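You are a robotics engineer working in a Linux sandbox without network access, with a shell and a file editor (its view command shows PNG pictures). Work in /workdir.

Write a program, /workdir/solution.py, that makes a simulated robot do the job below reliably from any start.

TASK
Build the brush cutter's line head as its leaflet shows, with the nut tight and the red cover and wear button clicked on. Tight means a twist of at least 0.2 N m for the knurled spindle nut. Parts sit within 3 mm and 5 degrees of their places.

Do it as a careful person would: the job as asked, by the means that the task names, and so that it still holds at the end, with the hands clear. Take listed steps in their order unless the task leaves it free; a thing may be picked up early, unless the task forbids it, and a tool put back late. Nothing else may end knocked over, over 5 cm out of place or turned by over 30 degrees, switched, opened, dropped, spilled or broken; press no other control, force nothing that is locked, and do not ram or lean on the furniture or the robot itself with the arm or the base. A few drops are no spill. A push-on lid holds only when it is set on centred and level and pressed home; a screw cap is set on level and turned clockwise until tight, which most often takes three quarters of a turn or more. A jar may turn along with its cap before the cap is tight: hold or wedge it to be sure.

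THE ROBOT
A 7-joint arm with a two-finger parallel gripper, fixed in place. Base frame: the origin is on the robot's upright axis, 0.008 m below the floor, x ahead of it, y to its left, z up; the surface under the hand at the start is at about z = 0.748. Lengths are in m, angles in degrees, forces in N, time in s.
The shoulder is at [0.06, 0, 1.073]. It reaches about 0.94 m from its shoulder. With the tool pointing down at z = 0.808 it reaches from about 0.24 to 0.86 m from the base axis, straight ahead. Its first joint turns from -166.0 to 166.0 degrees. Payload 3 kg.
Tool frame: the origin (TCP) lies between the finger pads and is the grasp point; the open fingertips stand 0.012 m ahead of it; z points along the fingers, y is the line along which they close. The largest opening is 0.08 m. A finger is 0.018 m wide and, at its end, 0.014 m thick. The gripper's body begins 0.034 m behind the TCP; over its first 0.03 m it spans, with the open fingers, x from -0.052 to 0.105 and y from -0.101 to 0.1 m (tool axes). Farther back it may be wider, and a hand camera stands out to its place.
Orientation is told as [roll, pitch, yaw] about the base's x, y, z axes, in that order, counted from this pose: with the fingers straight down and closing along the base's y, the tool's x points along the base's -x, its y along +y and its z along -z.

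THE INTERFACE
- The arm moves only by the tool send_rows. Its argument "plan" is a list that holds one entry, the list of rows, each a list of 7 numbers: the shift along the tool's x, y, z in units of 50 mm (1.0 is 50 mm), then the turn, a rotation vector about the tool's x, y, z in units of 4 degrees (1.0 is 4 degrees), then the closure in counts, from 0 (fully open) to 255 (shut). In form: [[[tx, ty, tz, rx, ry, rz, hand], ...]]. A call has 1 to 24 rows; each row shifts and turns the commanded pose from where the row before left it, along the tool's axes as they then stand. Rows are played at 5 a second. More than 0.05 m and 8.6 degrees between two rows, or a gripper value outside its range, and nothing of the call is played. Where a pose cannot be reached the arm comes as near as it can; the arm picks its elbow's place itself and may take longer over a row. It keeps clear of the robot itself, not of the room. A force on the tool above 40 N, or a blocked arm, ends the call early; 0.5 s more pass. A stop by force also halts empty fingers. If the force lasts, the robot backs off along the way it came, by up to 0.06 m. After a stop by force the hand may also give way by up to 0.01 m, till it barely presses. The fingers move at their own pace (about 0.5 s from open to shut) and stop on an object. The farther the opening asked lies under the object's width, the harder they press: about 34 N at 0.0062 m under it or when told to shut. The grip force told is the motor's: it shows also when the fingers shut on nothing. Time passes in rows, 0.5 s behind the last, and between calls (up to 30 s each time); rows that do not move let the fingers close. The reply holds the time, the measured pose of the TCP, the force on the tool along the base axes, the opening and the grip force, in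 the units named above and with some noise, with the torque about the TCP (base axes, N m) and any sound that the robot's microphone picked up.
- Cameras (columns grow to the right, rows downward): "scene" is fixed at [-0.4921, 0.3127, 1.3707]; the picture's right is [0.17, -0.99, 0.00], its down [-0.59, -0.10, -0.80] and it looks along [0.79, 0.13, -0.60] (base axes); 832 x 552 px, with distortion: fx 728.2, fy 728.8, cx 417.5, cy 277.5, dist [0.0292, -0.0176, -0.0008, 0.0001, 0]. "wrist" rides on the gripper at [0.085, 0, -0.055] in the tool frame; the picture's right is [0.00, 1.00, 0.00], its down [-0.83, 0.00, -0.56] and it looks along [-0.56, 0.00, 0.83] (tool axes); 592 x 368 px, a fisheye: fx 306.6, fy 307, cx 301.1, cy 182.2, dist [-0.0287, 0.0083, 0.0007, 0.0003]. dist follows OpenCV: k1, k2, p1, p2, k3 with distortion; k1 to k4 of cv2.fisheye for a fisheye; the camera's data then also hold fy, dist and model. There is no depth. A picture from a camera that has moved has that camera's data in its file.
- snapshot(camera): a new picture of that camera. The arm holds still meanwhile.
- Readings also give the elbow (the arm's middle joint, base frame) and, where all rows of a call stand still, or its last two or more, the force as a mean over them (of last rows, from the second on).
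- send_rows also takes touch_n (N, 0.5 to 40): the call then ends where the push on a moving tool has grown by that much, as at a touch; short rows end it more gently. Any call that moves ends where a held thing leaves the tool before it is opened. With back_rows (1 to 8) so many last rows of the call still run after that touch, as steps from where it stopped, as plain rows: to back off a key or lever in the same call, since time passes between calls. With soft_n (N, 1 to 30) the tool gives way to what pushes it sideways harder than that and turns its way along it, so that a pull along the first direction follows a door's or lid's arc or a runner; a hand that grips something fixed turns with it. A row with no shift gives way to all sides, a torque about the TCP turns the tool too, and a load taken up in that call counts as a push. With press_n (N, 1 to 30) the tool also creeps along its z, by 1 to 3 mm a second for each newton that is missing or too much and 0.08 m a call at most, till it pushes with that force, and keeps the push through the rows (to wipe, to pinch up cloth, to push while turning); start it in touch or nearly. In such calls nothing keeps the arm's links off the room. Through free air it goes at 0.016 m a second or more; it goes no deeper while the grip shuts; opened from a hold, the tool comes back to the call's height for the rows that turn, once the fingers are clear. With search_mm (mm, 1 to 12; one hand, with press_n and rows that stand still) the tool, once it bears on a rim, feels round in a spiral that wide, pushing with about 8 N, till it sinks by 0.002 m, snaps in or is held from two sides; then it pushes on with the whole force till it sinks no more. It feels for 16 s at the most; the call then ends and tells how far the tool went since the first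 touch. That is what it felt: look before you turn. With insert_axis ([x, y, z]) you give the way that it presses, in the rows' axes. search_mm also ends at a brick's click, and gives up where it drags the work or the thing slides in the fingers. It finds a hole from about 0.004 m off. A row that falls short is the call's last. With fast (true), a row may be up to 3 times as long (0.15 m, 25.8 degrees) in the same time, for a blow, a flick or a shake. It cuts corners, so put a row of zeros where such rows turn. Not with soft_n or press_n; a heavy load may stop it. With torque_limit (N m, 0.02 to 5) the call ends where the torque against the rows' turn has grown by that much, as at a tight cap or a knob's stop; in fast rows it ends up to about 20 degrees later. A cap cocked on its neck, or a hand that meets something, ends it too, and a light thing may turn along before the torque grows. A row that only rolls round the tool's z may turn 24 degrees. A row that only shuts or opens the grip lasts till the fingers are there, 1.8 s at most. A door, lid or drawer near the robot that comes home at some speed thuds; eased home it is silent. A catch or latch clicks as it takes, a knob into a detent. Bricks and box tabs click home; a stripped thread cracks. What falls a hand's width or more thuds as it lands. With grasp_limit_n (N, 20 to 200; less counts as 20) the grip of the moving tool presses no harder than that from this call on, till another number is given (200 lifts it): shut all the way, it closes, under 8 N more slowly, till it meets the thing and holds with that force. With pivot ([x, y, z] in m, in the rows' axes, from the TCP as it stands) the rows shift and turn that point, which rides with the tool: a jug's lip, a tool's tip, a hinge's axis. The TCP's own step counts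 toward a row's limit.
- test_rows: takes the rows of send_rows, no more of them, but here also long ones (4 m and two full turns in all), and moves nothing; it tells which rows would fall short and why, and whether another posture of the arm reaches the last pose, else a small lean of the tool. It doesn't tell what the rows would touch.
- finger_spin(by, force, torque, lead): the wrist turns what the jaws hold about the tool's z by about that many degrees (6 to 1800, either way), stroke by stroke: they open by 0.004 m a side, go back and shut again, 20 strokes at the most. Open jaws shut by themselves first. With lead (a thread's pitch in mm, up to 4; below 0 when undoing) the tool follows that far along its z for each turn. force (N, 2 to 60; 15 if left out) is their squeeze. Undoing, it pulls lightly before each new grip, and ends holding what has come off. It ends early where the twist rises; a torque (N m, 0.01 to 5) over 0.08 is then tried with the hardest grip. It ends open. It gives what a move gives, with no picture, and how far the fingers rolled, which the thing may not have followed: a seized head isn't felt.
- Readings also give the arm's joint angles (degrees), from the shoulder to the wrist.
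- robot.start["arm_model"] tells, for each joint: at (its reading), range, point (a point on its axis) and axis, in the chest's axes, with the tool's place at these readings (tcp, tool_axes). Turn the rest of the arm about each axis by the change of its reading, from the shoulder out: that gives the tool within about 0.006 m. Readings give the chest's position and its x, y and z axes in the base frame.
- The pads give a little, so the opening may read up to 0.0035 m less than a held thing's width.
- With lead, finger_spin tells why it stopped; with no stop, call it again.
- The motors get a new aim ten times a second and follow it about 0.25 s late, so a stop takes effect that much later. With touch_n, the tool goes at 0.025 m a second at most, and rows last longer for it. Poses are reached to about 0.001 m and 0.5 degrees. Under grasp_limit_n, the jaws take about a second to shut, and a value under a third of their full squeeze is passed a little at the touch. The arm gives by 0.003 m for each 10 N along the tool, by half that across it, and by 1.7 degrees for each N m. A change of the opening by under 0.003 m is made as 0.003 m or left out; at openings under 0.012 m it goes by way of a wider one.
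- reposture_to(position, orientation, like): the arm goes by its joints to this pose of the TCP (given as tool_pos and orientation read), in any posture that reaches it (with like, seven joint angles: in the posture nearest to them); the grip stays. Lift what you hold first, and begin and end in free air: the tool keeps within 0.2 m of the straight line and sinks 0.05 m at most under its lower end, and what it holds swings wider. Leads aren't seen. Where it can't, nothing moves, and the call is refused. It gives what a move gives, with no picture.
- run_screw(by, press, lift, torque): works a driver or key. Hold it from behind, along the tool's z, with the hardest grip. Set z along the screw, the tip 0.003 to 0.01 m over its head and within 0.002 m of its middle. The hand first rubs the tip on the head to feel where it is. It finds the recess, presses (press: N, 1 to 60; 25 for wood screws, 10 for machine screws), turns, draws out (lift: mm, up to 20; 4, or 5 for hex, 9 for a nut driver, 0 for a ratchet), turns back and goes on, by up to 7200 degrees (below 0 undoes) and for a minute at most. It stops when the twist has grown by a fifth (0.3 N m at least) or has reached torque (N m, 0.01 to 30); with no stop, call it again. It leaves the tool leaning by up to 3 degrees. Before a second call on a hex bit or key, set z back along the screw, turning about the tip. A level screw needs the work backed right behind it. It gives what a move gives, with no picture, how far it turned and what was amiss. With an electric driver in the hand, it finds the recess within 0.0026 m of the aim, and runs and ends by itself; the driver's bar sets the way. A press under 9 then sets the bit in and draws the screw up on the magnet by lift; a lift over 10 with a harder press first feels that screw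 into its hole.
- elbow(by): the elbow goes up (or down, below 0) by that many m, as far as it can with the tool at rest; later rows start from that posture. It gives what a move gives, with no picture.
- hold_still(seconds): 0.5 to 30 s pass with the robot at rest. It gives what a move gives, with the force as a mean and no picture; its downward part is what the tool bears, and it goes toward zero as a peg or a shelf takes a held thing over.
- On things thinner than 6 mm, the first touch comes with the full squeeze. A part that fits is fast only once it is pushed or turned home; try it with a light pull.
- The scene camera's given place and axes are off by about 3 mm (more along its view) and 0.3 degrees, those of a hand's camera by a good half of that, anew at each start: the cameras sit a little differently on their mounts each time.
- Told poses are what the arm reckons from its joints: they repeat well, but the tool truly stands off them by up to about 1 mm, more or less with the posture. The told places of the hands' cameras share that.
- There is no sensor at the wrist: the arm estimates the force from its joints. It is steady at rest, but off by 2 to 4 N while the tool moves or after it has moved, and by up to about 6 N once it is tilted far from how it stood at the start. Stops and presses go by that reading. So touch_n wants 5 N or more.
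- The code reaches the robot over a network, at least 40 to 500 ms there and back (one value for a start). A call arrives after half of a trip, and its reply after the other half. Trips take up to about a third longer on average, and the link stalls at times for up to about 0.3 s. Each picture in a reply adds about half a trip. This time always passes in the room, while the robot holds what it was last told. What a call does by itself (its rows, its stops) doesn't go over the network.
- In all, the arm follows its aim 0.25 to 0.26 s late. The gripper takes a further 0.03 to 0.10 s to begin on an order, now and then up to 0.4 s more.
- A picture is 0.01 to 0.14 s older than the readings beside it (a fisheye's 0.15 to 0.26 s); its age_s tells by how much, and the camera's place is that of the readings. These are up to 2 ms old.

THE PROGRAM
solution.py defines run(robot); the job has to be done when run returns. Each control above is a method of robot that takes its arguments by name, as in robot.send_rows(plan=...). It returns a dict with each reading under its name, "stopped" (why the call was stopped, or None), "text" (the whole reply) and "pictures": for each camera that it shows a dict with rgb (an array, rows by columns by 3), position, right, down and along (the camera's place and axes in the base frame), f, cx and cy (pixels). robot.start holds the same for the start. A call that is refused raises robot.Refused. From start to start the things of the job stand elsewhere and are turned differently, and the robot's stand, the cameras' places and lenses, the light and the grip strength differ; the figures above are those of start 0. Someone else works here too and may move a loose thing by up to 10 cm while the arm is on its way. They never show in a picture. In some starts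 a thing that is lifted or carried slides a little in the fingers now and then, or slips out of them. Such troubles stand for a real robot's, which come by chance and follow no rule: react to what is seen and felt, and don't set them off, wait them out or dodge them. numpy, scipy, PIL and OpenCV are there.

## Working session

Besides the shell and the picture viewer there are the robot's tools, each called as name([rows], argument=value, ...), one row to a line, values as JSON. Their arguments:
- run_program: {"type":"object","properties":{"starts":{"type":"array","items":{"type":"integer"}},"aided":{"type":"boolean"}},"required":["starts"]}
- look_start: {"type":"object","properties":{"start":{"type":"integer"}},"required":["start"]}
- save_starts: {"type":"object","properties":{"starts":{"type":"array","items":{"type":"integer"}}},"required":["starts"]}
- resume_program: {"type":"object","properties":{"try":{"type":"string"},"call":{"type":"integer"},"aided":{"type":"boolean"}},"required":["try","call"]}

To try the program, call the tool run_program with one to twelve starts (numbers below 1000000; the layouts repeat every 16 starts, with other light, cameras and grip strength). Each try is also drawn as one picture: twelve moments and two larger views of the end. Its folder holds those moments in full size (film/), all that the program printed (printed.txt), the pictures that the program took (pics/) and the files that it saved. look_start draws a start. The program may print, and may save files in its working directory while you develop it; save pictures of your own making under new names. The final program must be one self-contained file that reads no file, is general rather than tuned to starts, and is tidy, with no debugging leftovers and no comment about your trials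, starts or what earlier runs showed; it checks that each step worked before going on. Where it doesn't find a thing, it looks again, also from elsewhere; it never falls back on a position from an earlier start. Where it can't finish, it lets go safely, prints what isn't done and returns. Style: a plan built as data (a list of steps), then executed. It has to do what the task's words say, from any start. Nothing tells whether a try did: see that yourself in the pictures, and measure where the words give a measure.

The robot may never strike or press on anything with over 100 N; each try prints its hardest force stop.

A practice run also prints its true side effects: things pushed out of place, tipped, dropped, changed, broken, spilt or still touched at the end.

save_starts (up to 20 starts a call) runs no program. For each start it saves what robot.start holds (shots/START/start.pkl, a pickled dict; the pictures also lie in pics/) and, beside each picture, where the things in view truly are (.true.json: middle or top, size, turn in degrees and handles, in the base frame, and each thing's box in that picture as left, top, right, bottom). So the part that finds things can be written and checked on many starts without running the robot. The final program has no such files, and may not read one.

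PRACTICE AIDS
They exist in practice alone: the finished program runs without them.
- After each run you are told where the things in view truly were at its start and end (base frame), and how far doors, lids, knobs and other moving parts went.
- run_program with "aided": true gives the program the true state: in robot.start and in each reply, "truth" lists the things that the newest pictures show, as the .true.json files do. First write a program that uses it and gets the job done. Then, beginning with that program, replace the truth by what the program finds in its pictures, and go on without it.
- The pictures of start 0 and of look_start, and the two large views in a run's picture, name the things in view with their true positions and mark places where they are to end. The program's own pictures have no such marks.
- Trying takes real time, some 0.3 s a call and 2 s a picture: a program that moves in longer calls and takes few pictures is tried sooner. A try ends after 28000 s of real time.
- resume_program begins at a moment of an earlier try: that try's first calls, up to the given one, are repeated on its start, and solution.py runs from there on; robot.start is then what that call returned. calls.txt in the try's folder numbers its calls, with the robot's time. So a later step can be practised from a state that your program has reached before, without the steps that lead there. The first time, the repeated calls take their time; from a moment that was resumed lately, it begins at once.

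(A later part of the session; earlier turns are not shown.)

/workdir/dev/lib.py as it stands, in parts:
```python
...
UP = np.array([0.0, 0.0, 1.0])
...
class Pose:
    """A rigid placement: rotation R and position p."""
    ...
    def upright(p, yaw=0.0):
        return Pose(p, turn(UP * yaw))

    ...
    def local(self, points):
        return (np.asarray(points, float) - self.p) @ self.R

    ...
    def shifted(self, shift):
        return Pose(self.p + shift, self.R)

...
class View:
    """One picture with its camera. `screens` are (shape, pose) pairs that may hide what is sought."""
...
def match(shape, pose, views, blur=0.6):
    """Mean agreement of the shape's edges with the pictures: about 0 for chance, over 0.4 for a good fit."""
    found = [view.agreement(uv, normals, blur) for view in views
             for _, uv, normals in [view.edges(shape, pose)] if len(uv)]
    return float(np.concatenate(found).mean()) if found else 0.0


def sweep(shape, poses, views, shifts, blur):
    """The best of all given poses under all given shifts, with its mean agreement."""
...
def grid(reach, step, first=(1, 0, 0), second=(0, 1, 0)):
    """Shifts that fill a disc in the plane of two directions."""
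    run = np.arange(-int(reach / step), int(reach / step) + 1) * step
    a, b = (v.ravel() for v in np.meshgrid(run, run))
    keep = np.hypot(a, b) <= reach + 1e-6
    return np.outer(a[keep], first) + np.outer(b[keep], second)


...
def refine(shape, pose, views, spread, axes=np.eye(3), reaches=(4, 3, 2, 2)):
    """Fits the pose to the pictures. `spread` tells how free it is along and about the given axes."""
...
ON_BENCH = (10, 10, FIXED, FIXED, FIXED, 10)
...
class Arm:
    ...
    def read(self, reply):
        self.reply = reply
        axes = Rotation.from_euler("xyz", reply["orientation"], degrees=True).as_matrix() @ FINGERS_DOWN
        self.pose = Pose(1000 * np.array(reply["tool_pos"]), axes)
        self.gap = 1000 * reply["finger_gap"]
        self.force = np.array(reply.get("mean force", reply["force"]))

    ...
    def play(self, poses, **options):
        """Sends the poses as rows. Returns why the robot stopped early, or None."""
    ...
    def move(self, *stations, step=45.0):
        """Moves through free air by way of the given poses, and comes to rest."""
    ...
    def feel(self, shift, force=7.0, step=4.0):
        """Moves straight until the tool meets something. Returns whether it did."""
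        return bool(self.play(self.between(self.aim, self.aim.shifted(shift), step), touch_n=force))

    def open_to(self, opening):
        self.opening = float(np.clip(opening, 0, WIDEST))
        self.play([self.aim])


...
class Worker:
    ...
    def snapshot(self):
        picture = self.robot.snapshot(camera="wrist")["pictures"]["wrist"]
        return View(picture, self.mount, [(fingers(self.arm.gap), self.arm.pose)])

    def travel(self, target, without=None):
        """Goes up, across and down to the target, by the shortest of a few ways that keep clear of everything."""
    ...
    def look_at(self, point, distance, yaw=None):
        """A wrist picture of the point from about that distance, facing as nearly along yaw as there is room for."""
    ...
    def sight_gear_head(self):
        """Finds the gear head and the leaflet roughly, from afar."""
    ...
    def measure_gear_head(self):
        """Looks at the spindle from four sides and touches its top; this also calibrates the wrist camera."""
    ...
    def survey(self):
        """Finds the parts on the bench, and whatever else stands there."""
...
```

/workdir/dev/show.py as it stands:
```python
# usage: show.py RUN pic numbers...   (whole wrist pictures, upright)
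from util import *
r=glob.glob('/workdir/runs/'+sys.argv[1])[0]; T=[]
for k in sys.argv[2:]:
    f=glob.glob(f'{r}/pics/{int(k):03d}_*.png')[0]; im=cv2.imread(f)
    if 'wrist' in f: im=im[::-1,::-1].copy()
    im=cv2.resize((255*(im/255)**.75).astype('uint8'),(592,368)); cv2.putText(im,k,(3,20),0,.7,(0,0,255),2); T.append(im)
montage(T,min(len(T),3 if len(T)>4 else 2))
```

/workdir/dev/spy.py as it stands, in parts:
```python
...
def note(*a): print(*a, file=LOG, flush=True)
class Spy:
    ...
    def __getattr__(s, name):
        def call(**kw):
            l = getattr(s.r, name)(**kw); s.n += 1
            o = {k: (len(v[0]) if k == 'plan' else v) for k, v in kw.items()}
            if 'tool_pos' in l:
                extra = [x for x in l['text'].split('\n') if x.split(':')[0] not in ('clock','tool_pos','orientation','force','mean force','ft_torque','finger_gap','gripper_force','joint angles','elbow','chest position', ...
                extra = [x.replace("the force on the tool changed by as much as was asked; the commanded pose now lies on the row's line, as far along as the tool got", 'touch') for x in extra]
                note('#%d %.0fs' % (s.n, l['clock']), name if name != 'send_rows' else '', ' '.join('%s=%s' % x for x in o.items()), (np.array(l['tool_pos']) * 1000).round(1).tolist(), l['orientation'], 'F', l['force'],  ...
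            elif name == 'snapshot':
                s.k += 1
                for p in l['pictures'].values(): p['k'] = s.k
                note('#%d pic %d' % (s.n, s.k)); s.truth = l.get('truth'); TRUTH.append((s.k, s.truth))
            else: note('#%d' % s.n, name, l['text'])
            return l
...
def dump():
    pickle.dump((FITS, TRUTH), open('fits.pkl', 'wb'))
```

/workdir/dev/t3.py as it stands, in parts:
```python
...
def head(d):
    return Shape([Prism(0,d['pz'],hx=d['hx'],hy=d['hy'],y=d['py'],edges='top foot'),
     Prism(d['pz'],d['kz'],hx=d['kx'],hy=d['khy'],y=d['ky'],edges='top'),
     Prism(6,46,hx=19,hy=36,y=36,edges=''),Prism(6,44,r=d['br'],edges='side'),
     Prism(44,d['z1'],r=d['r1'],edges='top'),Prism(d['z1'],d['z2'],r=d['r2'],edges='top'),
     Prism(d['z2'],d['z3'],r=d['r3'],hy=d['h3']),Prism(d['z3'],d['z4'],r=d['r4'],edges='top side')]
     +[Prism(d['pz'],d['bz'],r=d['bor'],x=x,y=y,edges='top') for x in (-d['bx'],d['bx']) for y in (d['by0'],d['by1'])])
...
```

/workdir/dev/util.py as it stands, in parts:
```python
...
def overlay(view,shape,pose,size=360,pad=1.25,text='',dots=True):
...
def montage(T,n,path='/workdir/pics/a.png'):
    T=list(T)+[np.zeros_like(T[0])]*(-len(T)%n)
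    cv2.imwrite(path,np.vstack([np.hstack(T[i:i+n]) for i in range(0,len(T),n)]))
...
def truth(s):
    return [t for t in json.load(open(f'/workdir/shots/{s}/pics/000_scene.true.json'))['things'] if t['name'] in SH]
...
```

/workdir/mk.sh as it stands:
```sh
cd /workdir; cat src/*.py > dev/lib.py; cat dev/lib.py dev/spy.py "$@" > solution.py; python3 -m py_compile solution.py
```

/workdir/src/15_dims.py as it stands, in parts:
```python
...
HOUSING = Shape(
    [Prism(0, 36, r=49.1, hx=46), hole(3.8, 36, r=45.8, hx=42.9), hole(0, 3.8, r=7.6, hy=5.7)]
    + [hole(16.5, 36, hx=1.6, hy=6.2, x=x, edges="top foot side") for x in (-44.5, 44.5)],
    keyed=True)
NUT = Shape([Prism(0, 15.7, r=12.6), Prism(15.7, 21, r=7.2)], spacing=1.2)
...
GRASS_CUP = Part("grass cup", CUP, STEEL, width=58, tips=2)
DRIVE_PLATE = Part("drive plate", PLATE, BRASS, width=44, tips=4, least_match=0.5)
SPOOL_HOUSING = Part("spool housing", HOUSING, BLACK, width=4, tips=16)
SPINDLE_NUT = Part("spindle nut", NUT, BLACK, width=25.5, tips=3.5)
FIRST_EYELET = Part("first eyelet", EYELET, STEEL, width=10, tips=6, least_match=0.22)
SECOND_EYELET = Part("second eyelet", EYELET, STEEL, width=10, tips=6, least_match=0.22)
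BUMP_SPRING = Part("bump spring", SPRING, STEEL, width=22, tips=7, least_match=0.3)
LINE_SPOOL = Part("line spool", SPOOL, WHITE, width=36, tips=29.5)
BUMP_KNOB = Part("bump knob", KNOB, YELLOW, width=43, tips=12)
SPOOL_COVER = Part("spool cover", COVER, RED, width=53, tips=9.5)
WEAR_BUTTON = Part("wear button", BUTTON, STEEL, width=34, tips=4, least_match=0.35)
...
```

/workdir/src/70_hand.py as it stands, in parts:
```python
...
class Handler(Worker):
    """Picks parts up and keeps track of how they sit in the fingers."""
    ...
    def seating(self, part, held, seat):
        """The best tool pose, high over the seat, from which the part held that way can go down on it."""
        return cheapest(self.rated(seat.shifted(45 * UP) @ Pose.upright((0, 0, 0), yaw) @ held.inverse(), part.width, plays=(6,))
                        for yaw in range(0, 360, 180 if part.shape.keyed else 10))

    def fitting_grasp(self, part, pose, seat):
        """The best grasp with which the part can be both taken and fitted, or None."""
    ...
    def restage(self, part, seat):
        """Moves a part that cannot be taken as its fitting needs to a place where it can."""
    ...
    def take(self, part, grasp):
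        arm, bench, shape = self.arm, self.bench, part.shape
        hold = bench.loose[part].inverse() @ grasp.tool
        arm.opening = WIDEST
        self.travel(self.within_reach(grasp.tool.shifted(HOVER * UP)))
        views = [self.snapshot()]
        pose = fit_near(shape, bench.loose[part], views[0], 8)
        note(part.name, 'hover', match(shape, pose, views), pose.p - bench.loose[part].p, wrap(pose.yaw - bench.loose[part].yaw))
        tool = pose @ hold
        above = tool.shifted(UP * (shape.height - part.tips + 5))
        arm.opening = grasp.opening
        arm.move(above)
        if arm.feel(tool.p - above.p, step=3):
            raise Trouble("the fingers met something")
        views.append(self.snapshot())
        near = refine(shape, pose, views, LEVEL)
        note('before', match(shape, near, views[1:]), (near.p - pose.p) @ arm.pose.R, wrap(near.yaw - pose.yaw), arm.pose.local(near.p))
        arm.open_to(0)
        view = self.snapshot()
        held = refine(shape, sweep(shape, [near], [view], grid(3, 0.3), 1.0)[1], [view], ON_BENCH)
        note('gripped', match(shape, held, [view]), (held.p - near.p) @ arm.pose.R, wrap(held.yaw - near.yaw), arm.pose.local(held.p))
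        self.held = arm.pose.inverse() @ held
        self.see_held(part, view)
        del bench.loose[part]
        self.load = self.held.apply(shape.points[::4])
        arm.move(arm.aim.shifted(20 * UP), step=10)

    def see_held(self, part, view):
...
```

View /workdir/pics/a.png

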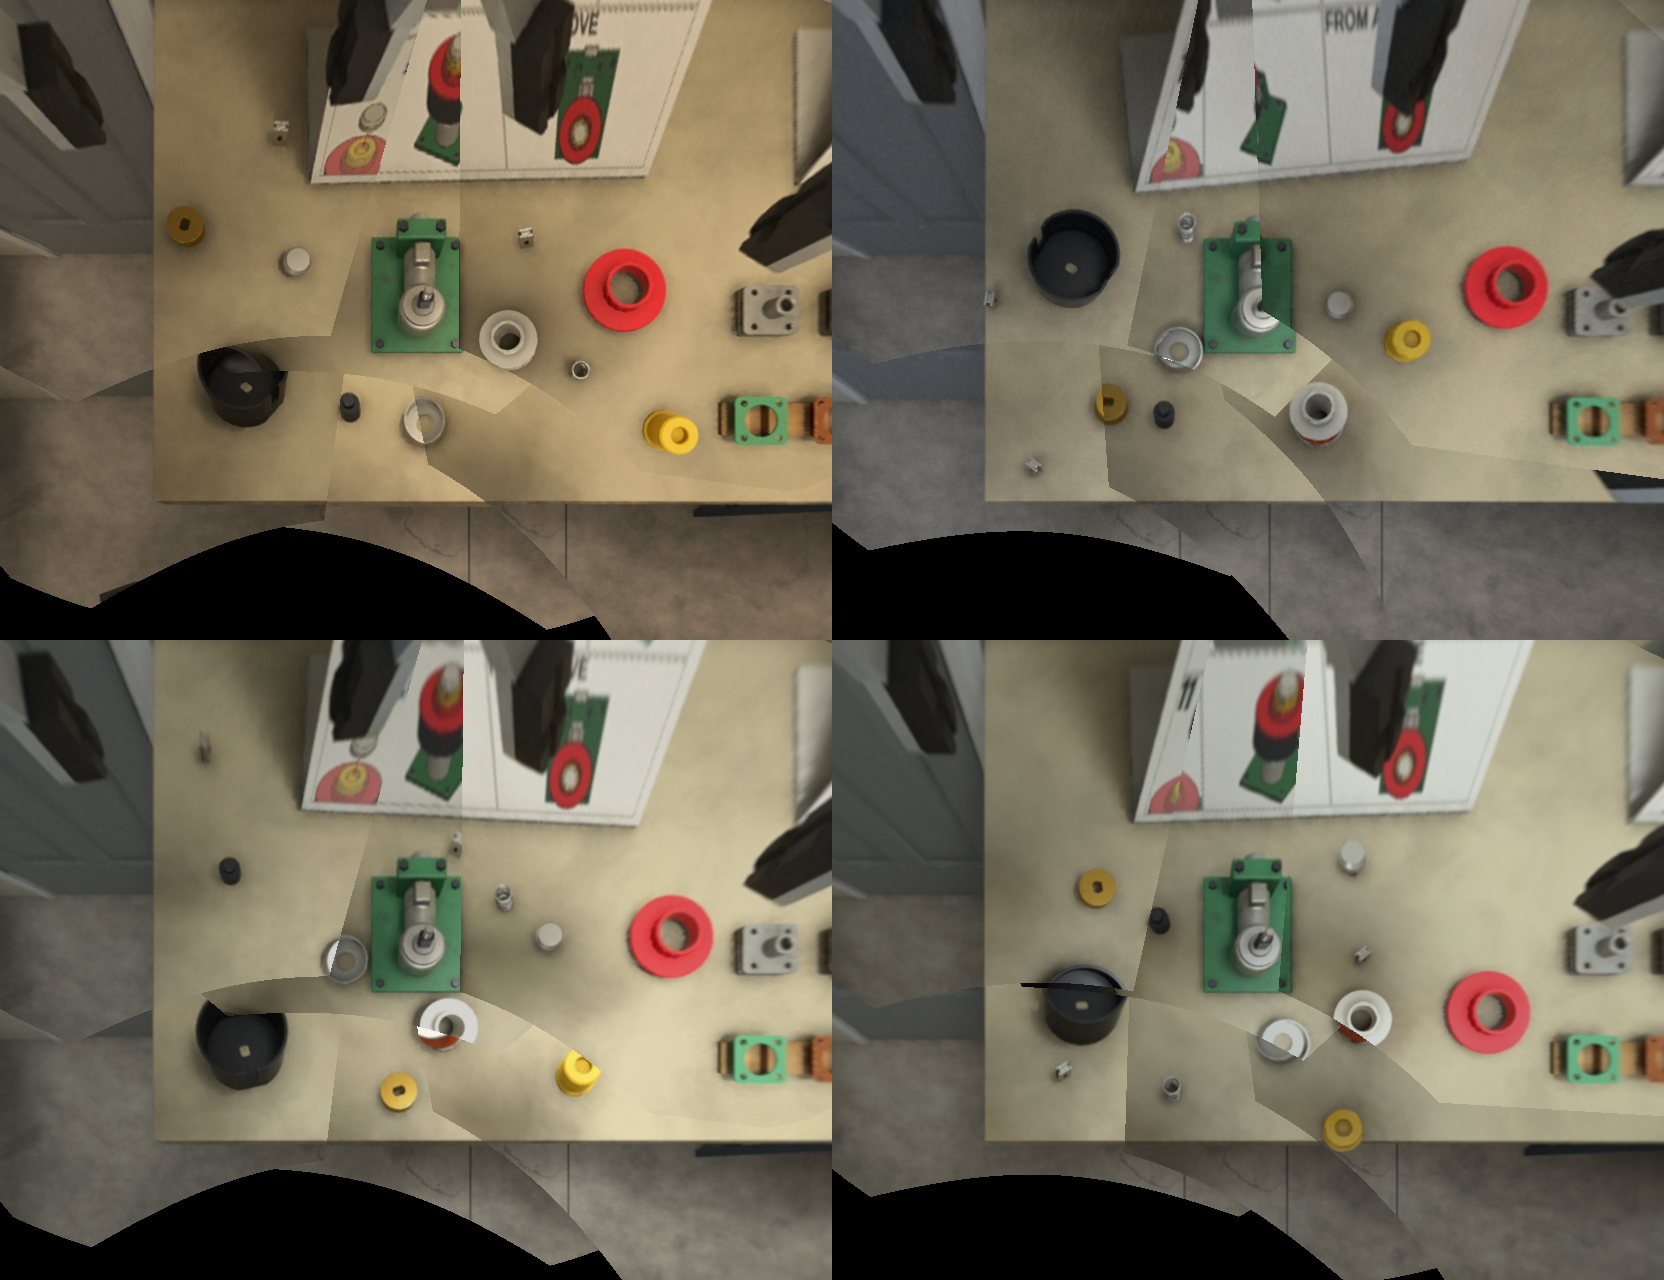

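```bash
cd /workdir && sed -i "s/s.k += 1/s.k = s.n/; s/note('#%d pic %d' % (s.n, s.k))/note('#%d pic' % s.n)/" dev/spy.py && rm pics/a.png; ls runs/008_start0/pics/*.png | xargs -n1 basename | cut -c1-3 | tr '\n' ' '; python3 dev/show.py 008_start0 82 90 114 119 129 140
```

```text
000 000 003 007 010 014 017 023 026 028 030 033 035 038 041 044 047 054 057 060 063 067 073 076 079 081 085 091 093 097 099 103 114 116 119 121 124 131 134 136 140 145 147 150 152 156 162 165 167 Traceback (most recent call last):
  File "/workdir/dev/show.py", line 5, in <module>
    f=glob.glob(f'{r}/pics/{int(k):03d}_*.png')[0]; im=cv2.imread(f)
      ~~~~~~~~~~~~~~~~~~~~~~~~~~~~~~~~~~~~~~~~~^^^
IndexError: list index out of range
```

View /workdir/pics/a.png

```text
The path /workdir/pics/a.png does not exist. Please provide a valid path.
```

```bash
cd /workdir && sed -i "s/s.k = s.n/s.k += 1/; s/note('#%d pic' % s.n)/note('#%d pic %d' % (s.n, s.k))/" dev/spy.py && sed -i "s|f=glob.glob(f'{r}/pics/{int(k):03d}_\*.png')\[0\]|f=sorted(glob.glob(f'{r}/pics/*.png'))[int(k)+1]|" dev/show.py && python3 dev/show.py 008_start0 30 31 39 40 44 47
```

```text
(no output)
```

View /workdir/pics/a.png

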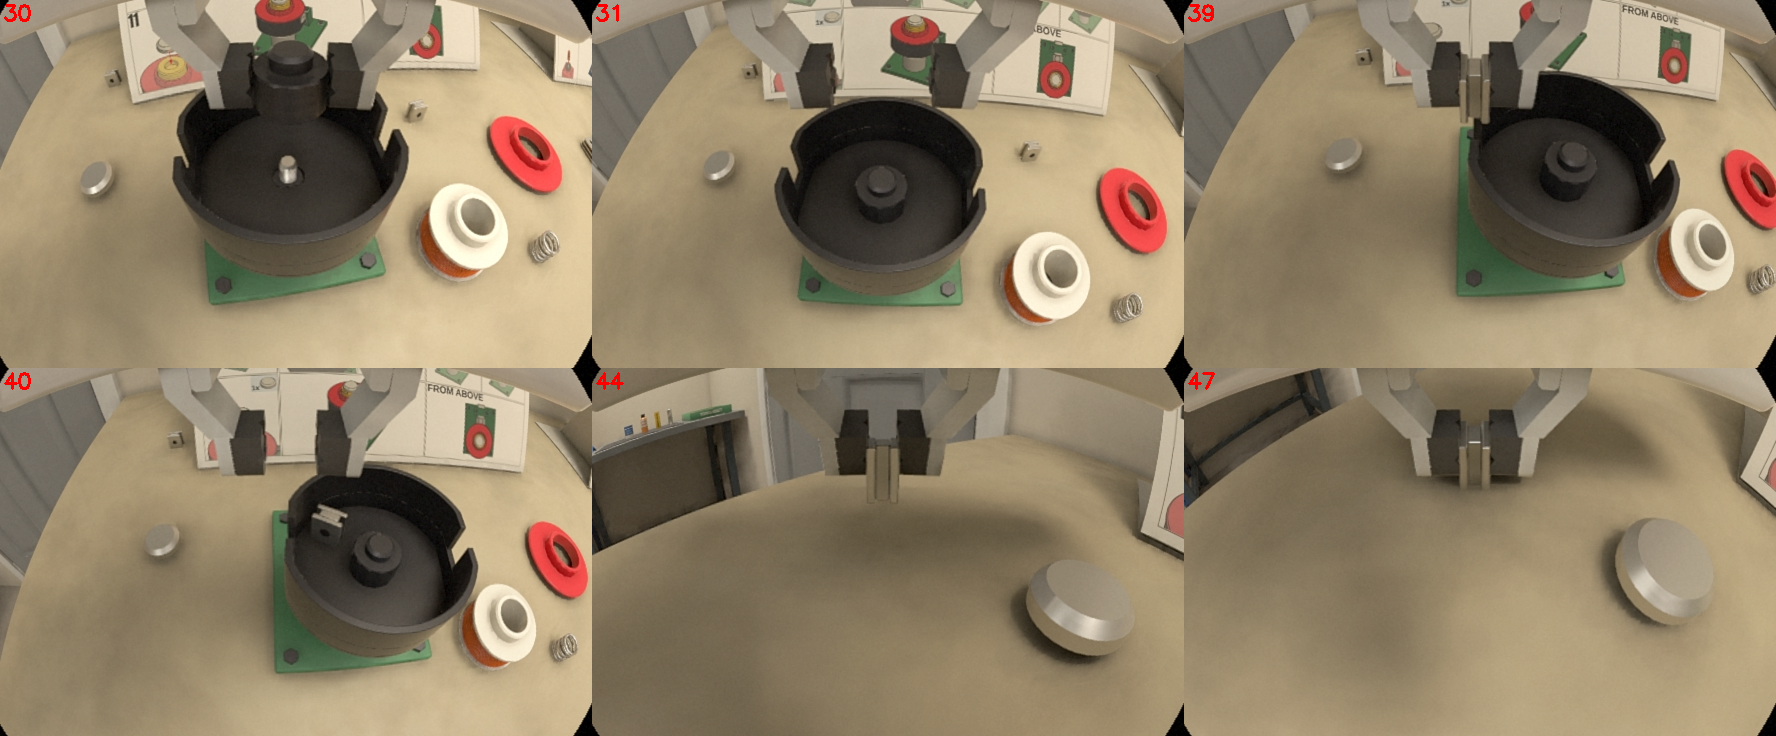

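```bash
cd /workdir && python3 - <<'E'
def sub(path,a,b):
    s=open(path).read(); assert a in s,(path,a); open(path,'w').write(s.replace(a,b))
sub('src/15_dims.py','width=25.5, tips=3.5','width=25.5, tips=7')
s=open('src/70_hand.py').read()
a=s.index('        views.append(self.snapshot())'); b=s.index('        arm.open_to(0)')
s=s[:a]+'        near = pose\n'+s[b:]
open('src/70_hand.py','w').write(s)
E
cat > dev/x5.py <<'E'
SEATS = [(GRASS_CUP, 0, 50, 81, 1.5), (DRIVE_PLATE, 0, 53, 81, 8), (SPOOL_HOUSING, 0, 65, 81, 1.5), (SPINDLE_NUT, 0, 69, 101, 9.5), (FIRST_EYELET, -44.5, 82, 101, 3), (SECOND_EYELET, 44.5, 82, 101, 3),
         (BUMP_SPRING, 0, 85, 101, 2.5), (LINE_SPOOL, 0, 69, 107, 3), (BUMP_KNOB, 0, 97, 107, 30), (SPOOL_COVER, 0, 96, 125, 10), (WEAR_BUTTON, 0, 119, 125, 10)]
PECKS = sorted(grid(2.3, 1), key=length)
def run(robot):
    robot = Spy(robot)
    w = Handler(robot); arm, bench = w.arm, w.bench
    try:
        w.sight_gear_head(); w.measure_gear_head(); w.survey()
        note('head', bench.head.p, bench.head.yaw, w.mount)
        for part, x, z, top, slack in SEATS:
          try:
            seat = bench.head @ Pose((x, 0, z))
            if x: seat = bench.fitted[SPOOL_HOUSING] @ Pose((x, 0, z - 65))
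            if not w.fitting_grasp(part, bench.loose[part], seat): w.restage(part, seat)
            w.take(part, w.fitting_grasp(part, bench.loose[part], seat))
            if part is not SPOOL_HOUSING: w.held.p[1] = 0
            tool = w.seating(part, w.held, seat).tool.shifted(-45 * UP)
            w.travel(tool.shifted(UP * (top - z + 16)))
            view = w.snapshot(); w.see_held(part, view)
            foot = lambda: bench.head.local((arm.pose @ w.held).p)
            over = top - z + 3
            for i, peck in enumerate(PECKS):
                arm.move(tool.shifted(UP * over + peck))
                t = arm.feel(-UP * (over + 5), force=6, step=1.5)
                over = foot()[2] - z
                if over < slack: break
                over += 2.5
            note('PLACED', part.name, t, foot(), z, 'pecks', i)
            if part is SPINDLE_NUT:
                for i in range(3):
                    arm.read(robot.finger_spin(by=1800, force=20, torque=0.35, lead=1.25)); arm.aim = arm.pose
                    note(foot(), list(arm.reply)[14:])
                    if arm.reply['stopped']: break
            if part in (SPOOL_COVER, WEAR_BUTTON):
                arm.play([arm.aim] * 15, press_n=28); note(foot(), list(arm.reply)[14:])
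                arm.move(arm.pose)
            arm.open_to(part.width + 8)
            w.load = np.zeros((0, 3)); bench.fitted[part] = seat
            arm.move(Pose([*arm.aim.p[:2], bench.level + max(top, z + part.shape.height) + 50], arm.aim.R), step=15)
            view = w.snapshot()
            if part is SPINDLE_NUT:
                V = [w.look_at(seat.p + 20 * UP, 150, bench.head.yaw + a) for a in (0, 45, 90)]
                for v in V: v.screens += [(NUT, seat)]
                for vv in [[v] for v in V] + [V]:
                    h = refine(HOUSING, sweep(HOUSING, [bench.head @ Pose.upright((0, 0, 65), a) for a in range(-12, 13)], vv, grid(1.5, .5), .6)[1], vv, ON_BENCH)
                    note('housing', match(HOUSING, h, vv), bench.head.local(h.p), h.yaw, [t['yaw'] for t in robot.truth if t['name'] == 'spool housing'])
                bench.fitted[SPOOL_HOUSING] = h
          except Trouble as e:
            note('TROUBLE', part.name, e); w.load = np.zeros((0, 3)); arm.open_to(arm.gap + 8); arm.move(arm.aim.shifted(30 * UP))
    except Exception:
        note(traceback.format_exc())
    dump()
E
cat > lg.sh <<'E'
# brief log of a run
sed -n '/^head/,$p' /workdir/runs/$1/log.txt | grep -v -E '^#[0-9]+ [0-9]+s  plan=[0-9]+ (touch_n=[0-9.]+ )?\[.* g [0-9.]+ [0-9]+( stopped in row [0-9]+: touch)?$' | grep -v -E '^#[0-9]+ pic' | cut -c1-420
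E
sh mk.sh dev/x5.py
```

```text
(no output)
```

run_program(starts=[0,1], aided=true)

```text
start 0: the program ran to its end; ended at 849 s after 444 calls; force stops 0; side effects: none; picture: runs/009_start0/film.png
truly, at the start (base frame, m): grass cup middle [0.238, 0.379, 0.754], turned 17.0 degrees; drive plate middle [-0.03, 0.656, 0.754], turned 68.0 degrees; spool housing middle [0.02, 0.451, 0.766], turned 132.0 degrees; line eyelet middle [0.388, 0.59, 0.758], turned 94.0 degrees; line eyelet middle [0.095, 0.751, 0.758], turned -101.0 degrees; bump spring middle [0.432, 0.425, 0.759], turned -51.0 degrees; wound line spool middle [0.355, 0.468, 0.767], turned -177.0 degrees; bump knob middle [0.53, 0.341, 0.762], turned 105.0 degrees; knurled spindle nut middle [0.146, 0.406, 0.759], turned -153.0 degrees; spool cover middle [0.499, 0.515, 0.758], turned -31.0 degrees; wear button middle [0.098, 0.597, 0.756], turned -59.0 degrees
truly, at the end (base frame, m): spool housing middle [0.241, 0.51, 0.831], turned 172.0 degrees; line eyelet middle [0.204, 0.513, 0.827], turned 173.0 degrees; bump knob middle [0.242, 0.511, 0.859], turned 136.0 degrees; spool cover middle [0.241, 0.51, 0.854], turned -9.0 degrees; wear button middle [0.242, 0.511, 0.876], turned -75.0 degrees; line head leaflet middle [0.344, 0.768, 0.881], turned -5.0 degrees

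start 1: the program ran to its end; ended at 107 s after 55 calls; force stops 0; side effects: none; picture: runs/009_start1/film.png
truly, at the start (base frame, m): grass cup middle [0.359, 0.21, 0.749], turned 140.0 degrees; drive plate middle [0.312, 0.525, 0.749], turned 10.0 degrees; spool housing middle [0.448, 0.439, 0.761], turned -27.0 degrees; line eyelet middle [0.38, 0.509, 0.752], turned -26.0 degrees; line eyelet middle [0.474, 0.187, 0.752], turned -139.0 degrees; bump spring middle [0.548, 0.022, 0.753], turned 152.0 degrees; wound line spool middle [0.599, 0.132, 0.762], turned -33.0 degrees; bump knob middle [0.688, 0.033, 0.757], turned 11.0 degrees; knurled spindle nut middle [0.254, 0.298, 0.754], turned 54.0 degrees; spool cover middle [0.775, 0.141, 0.753], turned -144.0 degrees; wear button middle [0.553, 0.407, 0.75], turned -36.0 degrees; line head leaflet middle [0.682, 0.486, 0.875], turned -40.0 degrees
truly, at the end (base frame, m): grass cup middle [0.496, 0.279, 0.799], turned 128.0 degrees; drive plate middle [0.496, 0.279, 0.802], turned -41.0 degrees; spool housing middle [0.448, 0.439, 0.761], turned -27.0 degrees; line eyelet middle [0.38, 0.509, 0.752], turned -26.0 degrees; line eyelet middle [0.474, 0.187, 0.752], turned -139.0 degrees; bump spring middle [0.548, 0.022, 0.753], turned 152.0 degrees; wound line spool middle [0.599, 0.132, 0.762], turned -33.0 degrees; bump knob middle [0.688, 0.033, 0.757], turned 11.0 degrees; knurled spindle nut middle [0.254, 0.298, 0.754], turned 54.0 degrees; spool cover middle [0.775, 0.141, 0.753], turned -144.0 degrees; wear button middle [0.553, 0.407, 0.75], turned -36.0 degrees; line head leaflet middle [0.682, 0.486, 0.875], turned -40.0 degrees; base gasket middle [0.723, -0.084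, 0.758], turned -42.0 degrees; cylinder head middle [0.82, 0.003, 0.757], turned -42.0 degrees
```

```bash
cd /workdir && sh lg.sh 009_start0; sh lg.sh 009_start1 | grep -v -E '^(held|gripped)'
```

```text
head [240.25 510.44 748.2 ] -6.5192332251946015 [-0.93  2.37 -2.53 -0.02  0.03  0.02]
grass cup hover 0.7360638976097107 [ 0.46  0.54 -0.  ] 0.012085685130813317
gripped 0.6567564606666565 [-0.67  0.12  0.  ] -0.04113384071220594 [-1.03  0.17 14.51]
held 0.66 0.72 [ 0.17 -0.04 -0.79] [ 0.08 -0.92 -0.  ]
held 0.51 0.63 [ 0.4   0.11 -0.43] [ 0.09 -0.81 -0.  ]
PLACED grass cup True [ 0.1   0.46 49.89] 50 pecks 0
drive plate hover 0.9966384172439575 [-0.26  0.97 -0.  ] 5.837010524117204
gripped 0.901228666305542 [-0.76 -0.81 -0.  ] 1.971299549323362 [-1.16  0.3  16.2 ]
held 0.9 0.97 [ 0.43 -0.02 -0.48] [ 0.09 -0.4  -0.14]
held 0.73 0.9 [ 0.88  0.51 -1.02] [0.03 0.89 0.33]
PLACED drive plate True [ 0.28  0.43 58.2 ] 53 pecks 0
spool housing hover 0.8136516213417053 [-0.68  0.28 -0.  ] -0.35766465177152895
gripped 0.6776974201202393 [-1.79  0.66  0.  ] -1.0884333588143704 [-1.33 47.45 28.95]
held 0.68 0.74 [ 0.52 -0.33 -0.73] [0.13 0.13 0.14]
held 0.62 0.72 [ 0.1  -0.06 -0.51] [0.44 0.11 0.19]
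PLACED spool housing True [-0.73 -0.3  64.8 ] 65 pecks 0
spindle nut hover 0.8129423260688782 [-0.72  0.53 -0.  ] 0.01314997539441265
gripped 0.6457133293151855 [-0.69  1.6   0.  ] -0.002808678993517333 [-1.3  0.5 19.1]
held 0.65 0.67 [ 0.84  0.03 -0.48] [-0.08  2.13 -0.  ]
held 0.51 0.59 [ 1.76  0.23 -0.95] [-0.    2.89 -0.  ]
PLACED spindle nut True [ 0.16  0.02 76.3 ] 69 pecks 0
#81 212s finger_spin by=1800 force=20 torque=0.35 lead=1.25 [240.2, 509.9, 840.0] [0.7, 0.3, -57.4] F [1.0, -0.6, -0.3] Tz 0.2 g 38.9 0 fingers rolled: 1030.0 strokes: 7
[ 0.95 -1.33 72.69] ['fingers rolled', 'strokes', 'truth', 'pictures']
#82 271s finger_spin by=1800 force=20 torque=0.35 lead=1.25 [239.6, 510.5, 837.1] [0.3, -0.2, -58.2] F [0.6, -1.5, 0.9] Tz 0.02 g 38.9 0 fingers rolled: 900.0 strokes: 6
[ 0.27 -1.03 69.8 ] ['fingers rolled', 'strokes', 'truth', 'pictures']
#83 336s finger_spin by=1800 force=20 torque=0.35 lead=1.25 [239.9, 509.9, 837.1] [0.0, 0.2, 68.4] F [0.4, -0.2, 0.6] Tz 0.05 g 38.9 0 fingers rolled: 409.0 strokes: 8
[ 0.03  0.62 69.79] ['fingers rolled', 'strokes', 'truth', 'pictures']
housing 0.9053351283073425 [ 0.18 -0.06 65.  ] -7.899510199288336 [172.0]
housing 0.8775297403335571 [ 0.23 -0.15 65.  ] -7.999223604994801 [172.0]
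housing 0.8383220434188843 [ 0.4  -0.61 65.  ] -7.779467759874674 [172.0]
housing 0.8553680777549744 [ 0.28 -0.21 65.  ] -7.974979046285375 [172.0]
restage first eyelet 20.65876210640878 1.7075472840133443e-06 [135.  60.   0.] 28.021282073875398
first eyelet hover 0.7351143956184387 [ 0.18  0.94 -0.  ] 0.6471354373888971
gripped 0.7696493864059448 [-1.05  0.12 -0.  ] -0.2898863180793114 [-0.23  0.39 18.  ]
held 0.77 0.87 [-0.33  0.01 -0.49] [ 0.01 -3.08 -0.19]
held 0.69 0.78 [-0.82  0.09  0.57] [ 0.02 -2.17 -0.1 ]
first eyelet hover 0.5227814316749573 [0.44 0.22 0.  ] -0.9399020215636256
gripped 0.5973910093307495 [-2.25 -0.6  -0.01] -1.388530292045715 [-2.17  0.   18.89]
held 0.6 0.62 [1.1  0.01 0.05] [-0.06  2.58 -0.04]
held 0.16 0.38 [-11.72  -0.45   5.79] [  0.17 -10.8    2.5 ]
PLACED first eyelet True [-42.69   3.12 101.8 ] 82 pecks 20
restage second eyelet 59.12871930359871 23.9999997380516 [-225.   60.   -0.] 34.51481555573744
second eyelet hover 0.7768187522888184 [-0.88  0.38  0.  ] -0.48947282732817143
gripped 0.604491114616394 [-1.33  0.33  0.6 ] 3.456323105418477 [ 7.69  0.67 20.44]
held 0.6 0.65 [ 1.62 -0.03  0.71] [-0.02 11.49  0.19]
held 0.4 0.76 [ 5.94  0.23 -5.56] [ 0.13 11.9  -0.17]
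second eyelet hover 0.5615660548210144 [ 0.78 -1.2   0.  ] 0.07325414662327034
gripped 0.589221179485321 [-1.83  0.41  0.  ] 1.0827910056361247 [-2.71  0.52 18.2 ]
held 0.59 0.61 [-1.52 -0.06 -3.  ] [ 0.09 -9.08  0.45]
held 0.32 0.42 [-7.31  0.33  3.36] [ 0.02 -5.46  0.65]
PLACED second eyelet True [44.8  -0.15 80.9 ] 82 pecks 12
bump spring hover 0.6719251275062561 [ 0.11  1.32 -0.  ] 0.011418504712821687
gripped 0.4572671055793762 [-1.62  0.68  0.01] 0.002943170889523117 [-0.91  1.14 19.61]
held 0.46 0.55 [-0.27 -0.01  1.3 ] [-0.08  3.13 -0.  ]
held 0.13 0.54 [0.59 0.55 3.38] [-0.06  1.11 -0.  ]
PLACED bump spring True [ 0.17  1.8  91.79] 85 pecks 20
line spool hover 0.8017784953117371 [0.3  0.42 0.  ] -0.07203945472849682
gripped 0.6371358633041382 [-0.36  1.11  0.01] -0.036949461402997485 [-0.64 -0.09 41.7 ]
held 0.64 0.71 [ 0.52 -0.08 -0.87] [ 0.05  0.06 -0.  ]
held 0.6 0.69 [ 0.46  0.19 -0.89] [ 0.04  0.28 -0.  ]
PLACED line spool True [ 0.06  1.91 87.7 ] 69 pecks 20
bump knob hover 0.7452389597892761 [-0.92  0.86 -0.  ] 0.037432073682566624
gripped 0.6803358793258667 [-1.61  0.52  0.  ] 0.0033457272024008944 [-1.68  0.33 24.01]
held 0.68 0.69 [ 0.36  0.07 -0.4 ] [-0.04 -0.15  0.  ]
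held 0.63 0.62 [ 0.09  0.05 -0.24] [-0.06 -0.39 -0.  ]
PLACED bump knob True [  0.5    0.34 116.52] 97 pecks 0
spool cover hover 0.8596094250679016 [-0.09  0.99  0.  ] -0.027406221568327283
gripped 0.6122372150421143 [-0.78  1.46 -0.  ] 0.02084134149558281 [-2.66  0.78 21.48]
held 0.61 0.76 [ 0.64  0.01 -1.18] [ 0.06 -0.03 -0.  ]
held 0.55 0.69 [ 0.2   0.4  -0.67] [ 0.07 -0.43 -0.  ]
PLACED spool cover True [  0.61   1.46 127.4 ] 96 pecks 20
#384 766s  plan=15 press_n=28 [240.8, 510.5, 895.6] [-1.3, 0.1, 73.6] F [0.8, -4.8, 27.2] Tz 0.02 g 53.8 33
[  1.47   2.63 125.92] ['chest axes', 'truth', 'pictures']
wear button hover 0.8180578351020813 [-0.37  0.93  0.  ] -0.04224985000936954
gripped 0.8053327202796936 [-0.85  0.79 -0.  ] -0.010898029037690549 [-1.65  0.13 16.19]
held 0.81 0.96 [ 1.53  0.02 -1.53] [-0.05 -0.03  0.  ]
held 0.75 0.91 [ 2.14  0.38 -1.78] [-0.02 -0.07 -0.  ]
PLACED wear button True [  0.94   1.54 136.8 ] 119 pecks 20
#440 844s  plan=15 press_n=28 [241.0, 511.2, 885.1] [-0.1, 0.1, 73.7] F [-1.3, -9.1, 27.7] Tz 0.12 g 32.5 34
[  0.96   2.43 120.7 ] ['chest axes', 'truth', 'pictures']
head [497.75 278.51 742.5 ] -42.17889542280206 [ 0.1  -0.52 -1.06 -0.02 -0.1  -0.02]
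grass cup hover 0.7741643786430359 [ 2.45 -0.05  0.  ] -0.01176582298677431
PLACED grass cup True [ 0.56 -0.76 49.8 ] 50 pecks 0
drive plate hover 0.9617407917976379 [ 0.51 -2.45 -0.  ] -7.510185441172069
PLACED drive plate True [ 0.55  0.06 57.91] 53 pecks 0
Traceback (most recent call last):
  File "solution.py", line 1080, in run
    if not w.fitting_grasp(part, bench.loose[part], seat): w.restage(part, seat)
                                 ~~~~~~~~~~~^^^^^^
KeyError: Part(name='spool housing', shape=<<run_path>.Shape object at 0x7f815f95b490>, colour=((-2.5, -0.6, -0.2), (-0.3, -0.05, 0.05)), width=4, tips=16, least_match=0.4)
```

```bash
cd /workdir && cat > dev/fits.py <<'E'
# usage: fits.py RUN SHAPE[,SHAPE] [who] : overlays of logged fits
from util import *
import lib
def load(r):
    r=glob.glob('/workdir/runs/'+r)[0]; F,TR=pickle.load(open(r+'/fits.pkl','rb'))
    return sorted(glob.glob(f'{r}/pics/*.png')),F,dict(TR)
def getview(files,k,p=None,R=None):
    j=json.load(open(files[k+1][:-3]+'json')); j['rgb']=cv2.imread(files[k+1])[...,::-1]; j.setdefault('f',j.get('fx')); j['k']=k
    v=View(j)
    if p is not None: v.pose=Pose(p,R)
    return v
if __name__=='__main__':
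    files,F,TR=load(sys.argv[1]); T=[]; seen={}
    for f in F:
        if f['shape'] in sys.argv[2].split(',') and (f['who'] in sys.argv[3].split(',') if len(sys.argv)>3 else f['who']!='find_standing'):
            seen[f['views'][-1][0],f['shape']]=f
    for (k,s),f in list(seen.items())[:24]:
        T.append(overlay(getview(files,*f['views'][-1]),getattr(lib,s),Pose(f['p'],f['R']),size=300,pad=1.5,text='%d %s %.2f'%(k,f['who'],f['score'])))
    montage(T,6)
E
python3 dev/fits.py 009_start0 EYELET,SPRING; cp pics/a.png pics/b.png; grep -A4 -E 'PLACED (bump|line|spool cover|wear)' runs/009_start0/log.txt | grep pic
```

```text
#264 pic 48
#318 pic 52
#332 pic 56
[  1.47   2.63 125.92] ['chest axes', 'truth', 'pictures']
[  0.96   2.43 120.7 ] ['chest axes', 'truth', 'pictures']
```

View /workdir/pics/b.png

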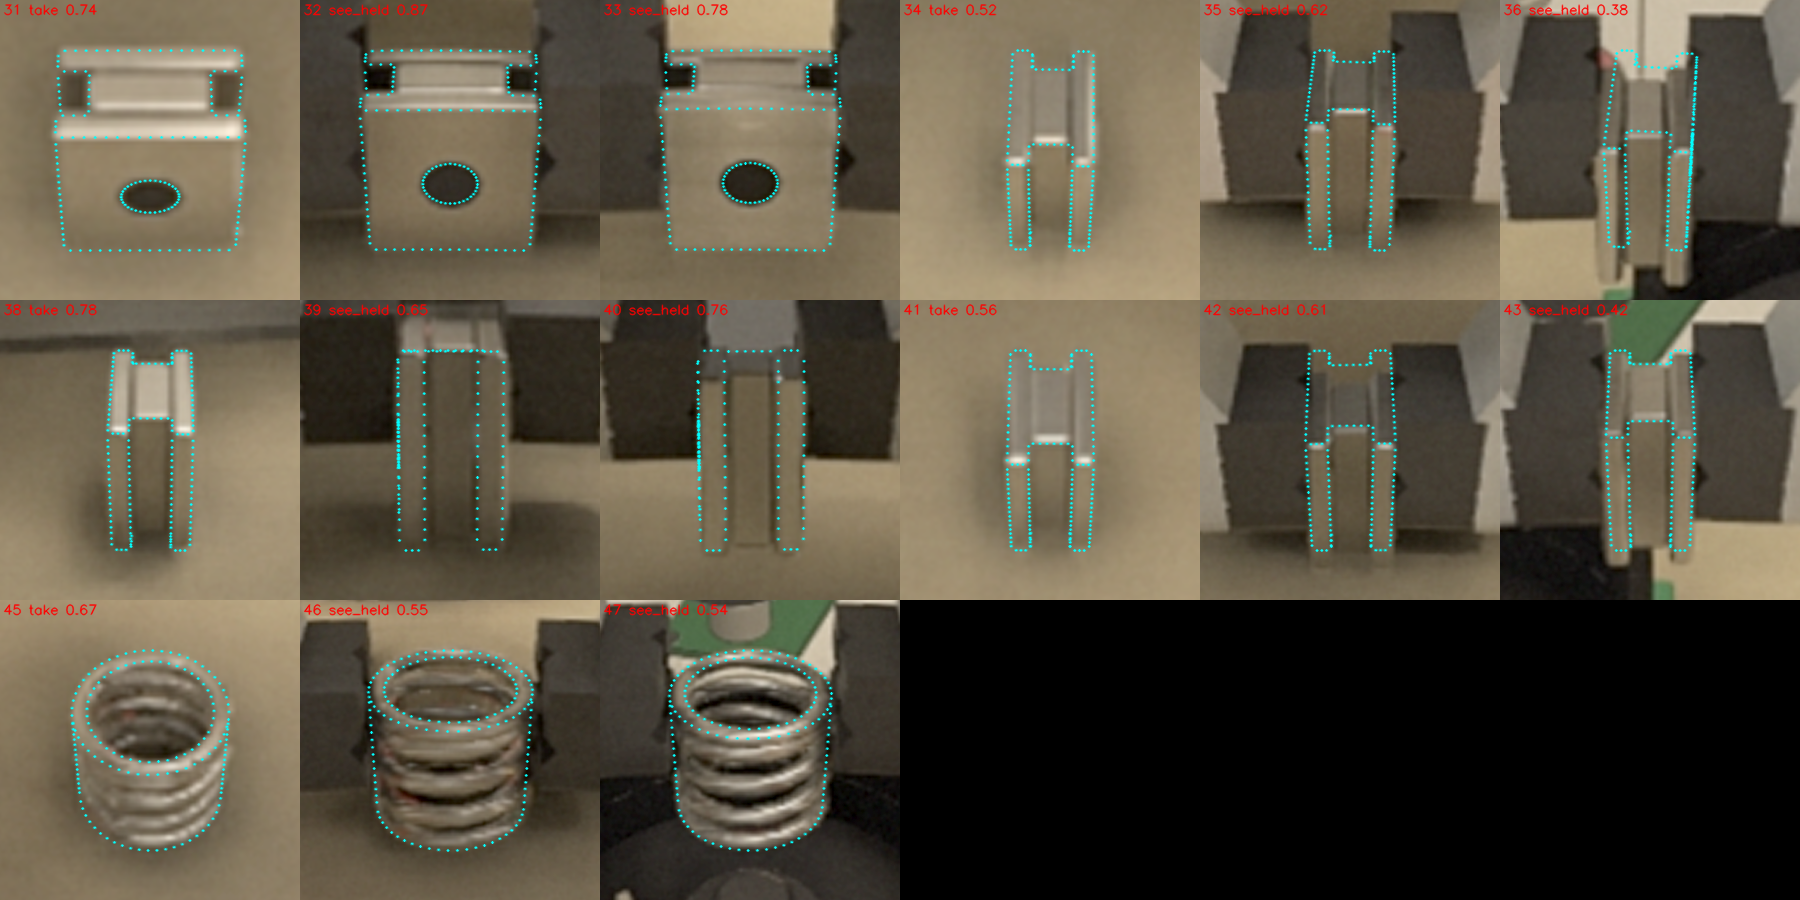

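```bash
cd /workdir && python3 dev/show.py 009_start0 48 51 52 56 60 64; sed -n '/pic 47/,/pic 52/p' runs/009_start0/log.txt | grep touch_n=6 | sed -E 's/.*touch_n=6 (\[[^]]*\]).*F (\[[^]]*\]).* g ([0-9.]+).*/\1 \2 \3/' | awk 'NR%2==1' | paste - - 
```

```text
[240.2, 509.4, 860.4] [-0.6, 0.1, 2.7] 21.6	[239.6, 510.1, 859.4] [2.3, 1.5, 0.4] 21.6
[240.1, 510.0, 855.8] [0.3, 0.1, 1.9] 21.6	[240.2, 509.1, 856.6] [-0.8, 1.7, 1.1] 21.6
[239.6, 509.6, 856.0] [1.8, -1.6, 0.1] 21.6	[238.6, 508.5, 860.3] [3.3, 0.4, 1.4] 21.6
[239.6, 510.7, 860.1] [2.4, -1.6, 2.0] 21.6	[240.5, 508.2, 860.4] [0.6, 0.0, 2.0] 21.6
[241.5, 508.9, 860.2] [0.6, 0.4, 0.5] 21.6	[241.0, 510.4, 859.8] [-0.7, -2.3, 0.1] 21.6
[240.5, 511.4, 859.6] [0.5, -1.0, 1.6] 21.6	[240.0, 509.5, 877.8] [0.9, -0.5, -0.4] 35.3
[240.8, 510.7, 877.9] [0.3, -1.6, 0.9] 35.3	[238.9, 510.0, 877.9] [-0.7, -2.0, 3.2] 35.3
[239.7, 510.4, 877.7] [2.2, -1.1, 0.4] 35.3	[240.3, 507.8, 877.9] [0.0, -1.5, 2.0] 35.3
[242.5, 509.7, 877.6] [0.9, 0.8, 2.0] 35.3	[239.4, 508.0, 877.8] [1.3, -1.8, 1.5] 35.3
[238.5, 508.8, 877.4] [2.1, -1.1, 3.3] 35.3	[238.3, 510.6, 877.7] [0.6, -0.7, -0.1] 35.3
[239.4, 511.2, 877.7] [-0.2, -1.3, 2.1] 35.3	
```

View /workdir/pics/a.png

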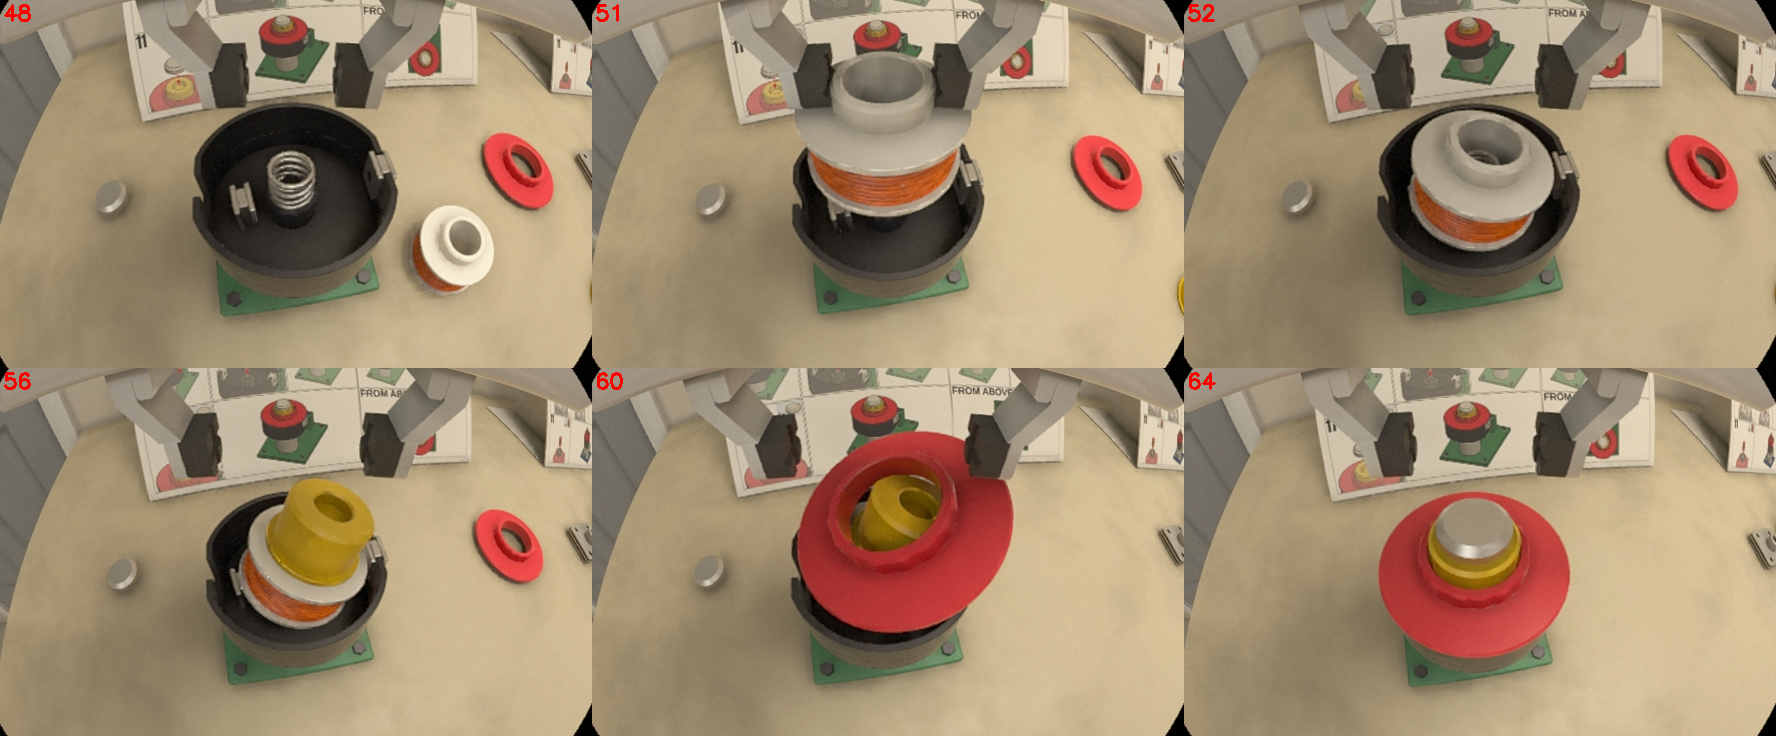

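```bash
cd /workdir && cat > dev/x6.py <<'E'
def run(robot):
    robot = Spy(robot)
    print(list(robot.start))
    for i in range(2):
        r = robot.finger_spin(by=1800, force=20, torque=0.35, lead=1.25)
    print(r['text'])
    r = robot.finger_spin(by=360, force=20, torque=0.35, lead=1.25)
    rows = lambda n, rz, g, **k: robot.send_rows(plan=[[[0, 0, 0, 0, 0, rz / 4, g]] * n], **k)
    rows(3, -10, 150)
    for i in range(3): rows(2, 2, 150)
    rows(1, 0, 255)
    for i in range(8): rows(1, 1, 255)
    rows(1, 0, 150); rows(3, -5, 150); rows(2, 2, 150); rows(1, 0, 255)
    rows(20, 1, 255, torque_limit=0.35)
    rows(3, 0, 255)
    rows(1, 0, 150)
    print([(t['name'], t['centre'], t['yaw']) for t in robot.snapshot(camera='wrist')['truth'] if t['name'] in ('spool housing', 'knurled spindle nut')])
    print(robot.truth[0])
E
sh mk.sh dev/x6.py
```

```text
(no output)
```

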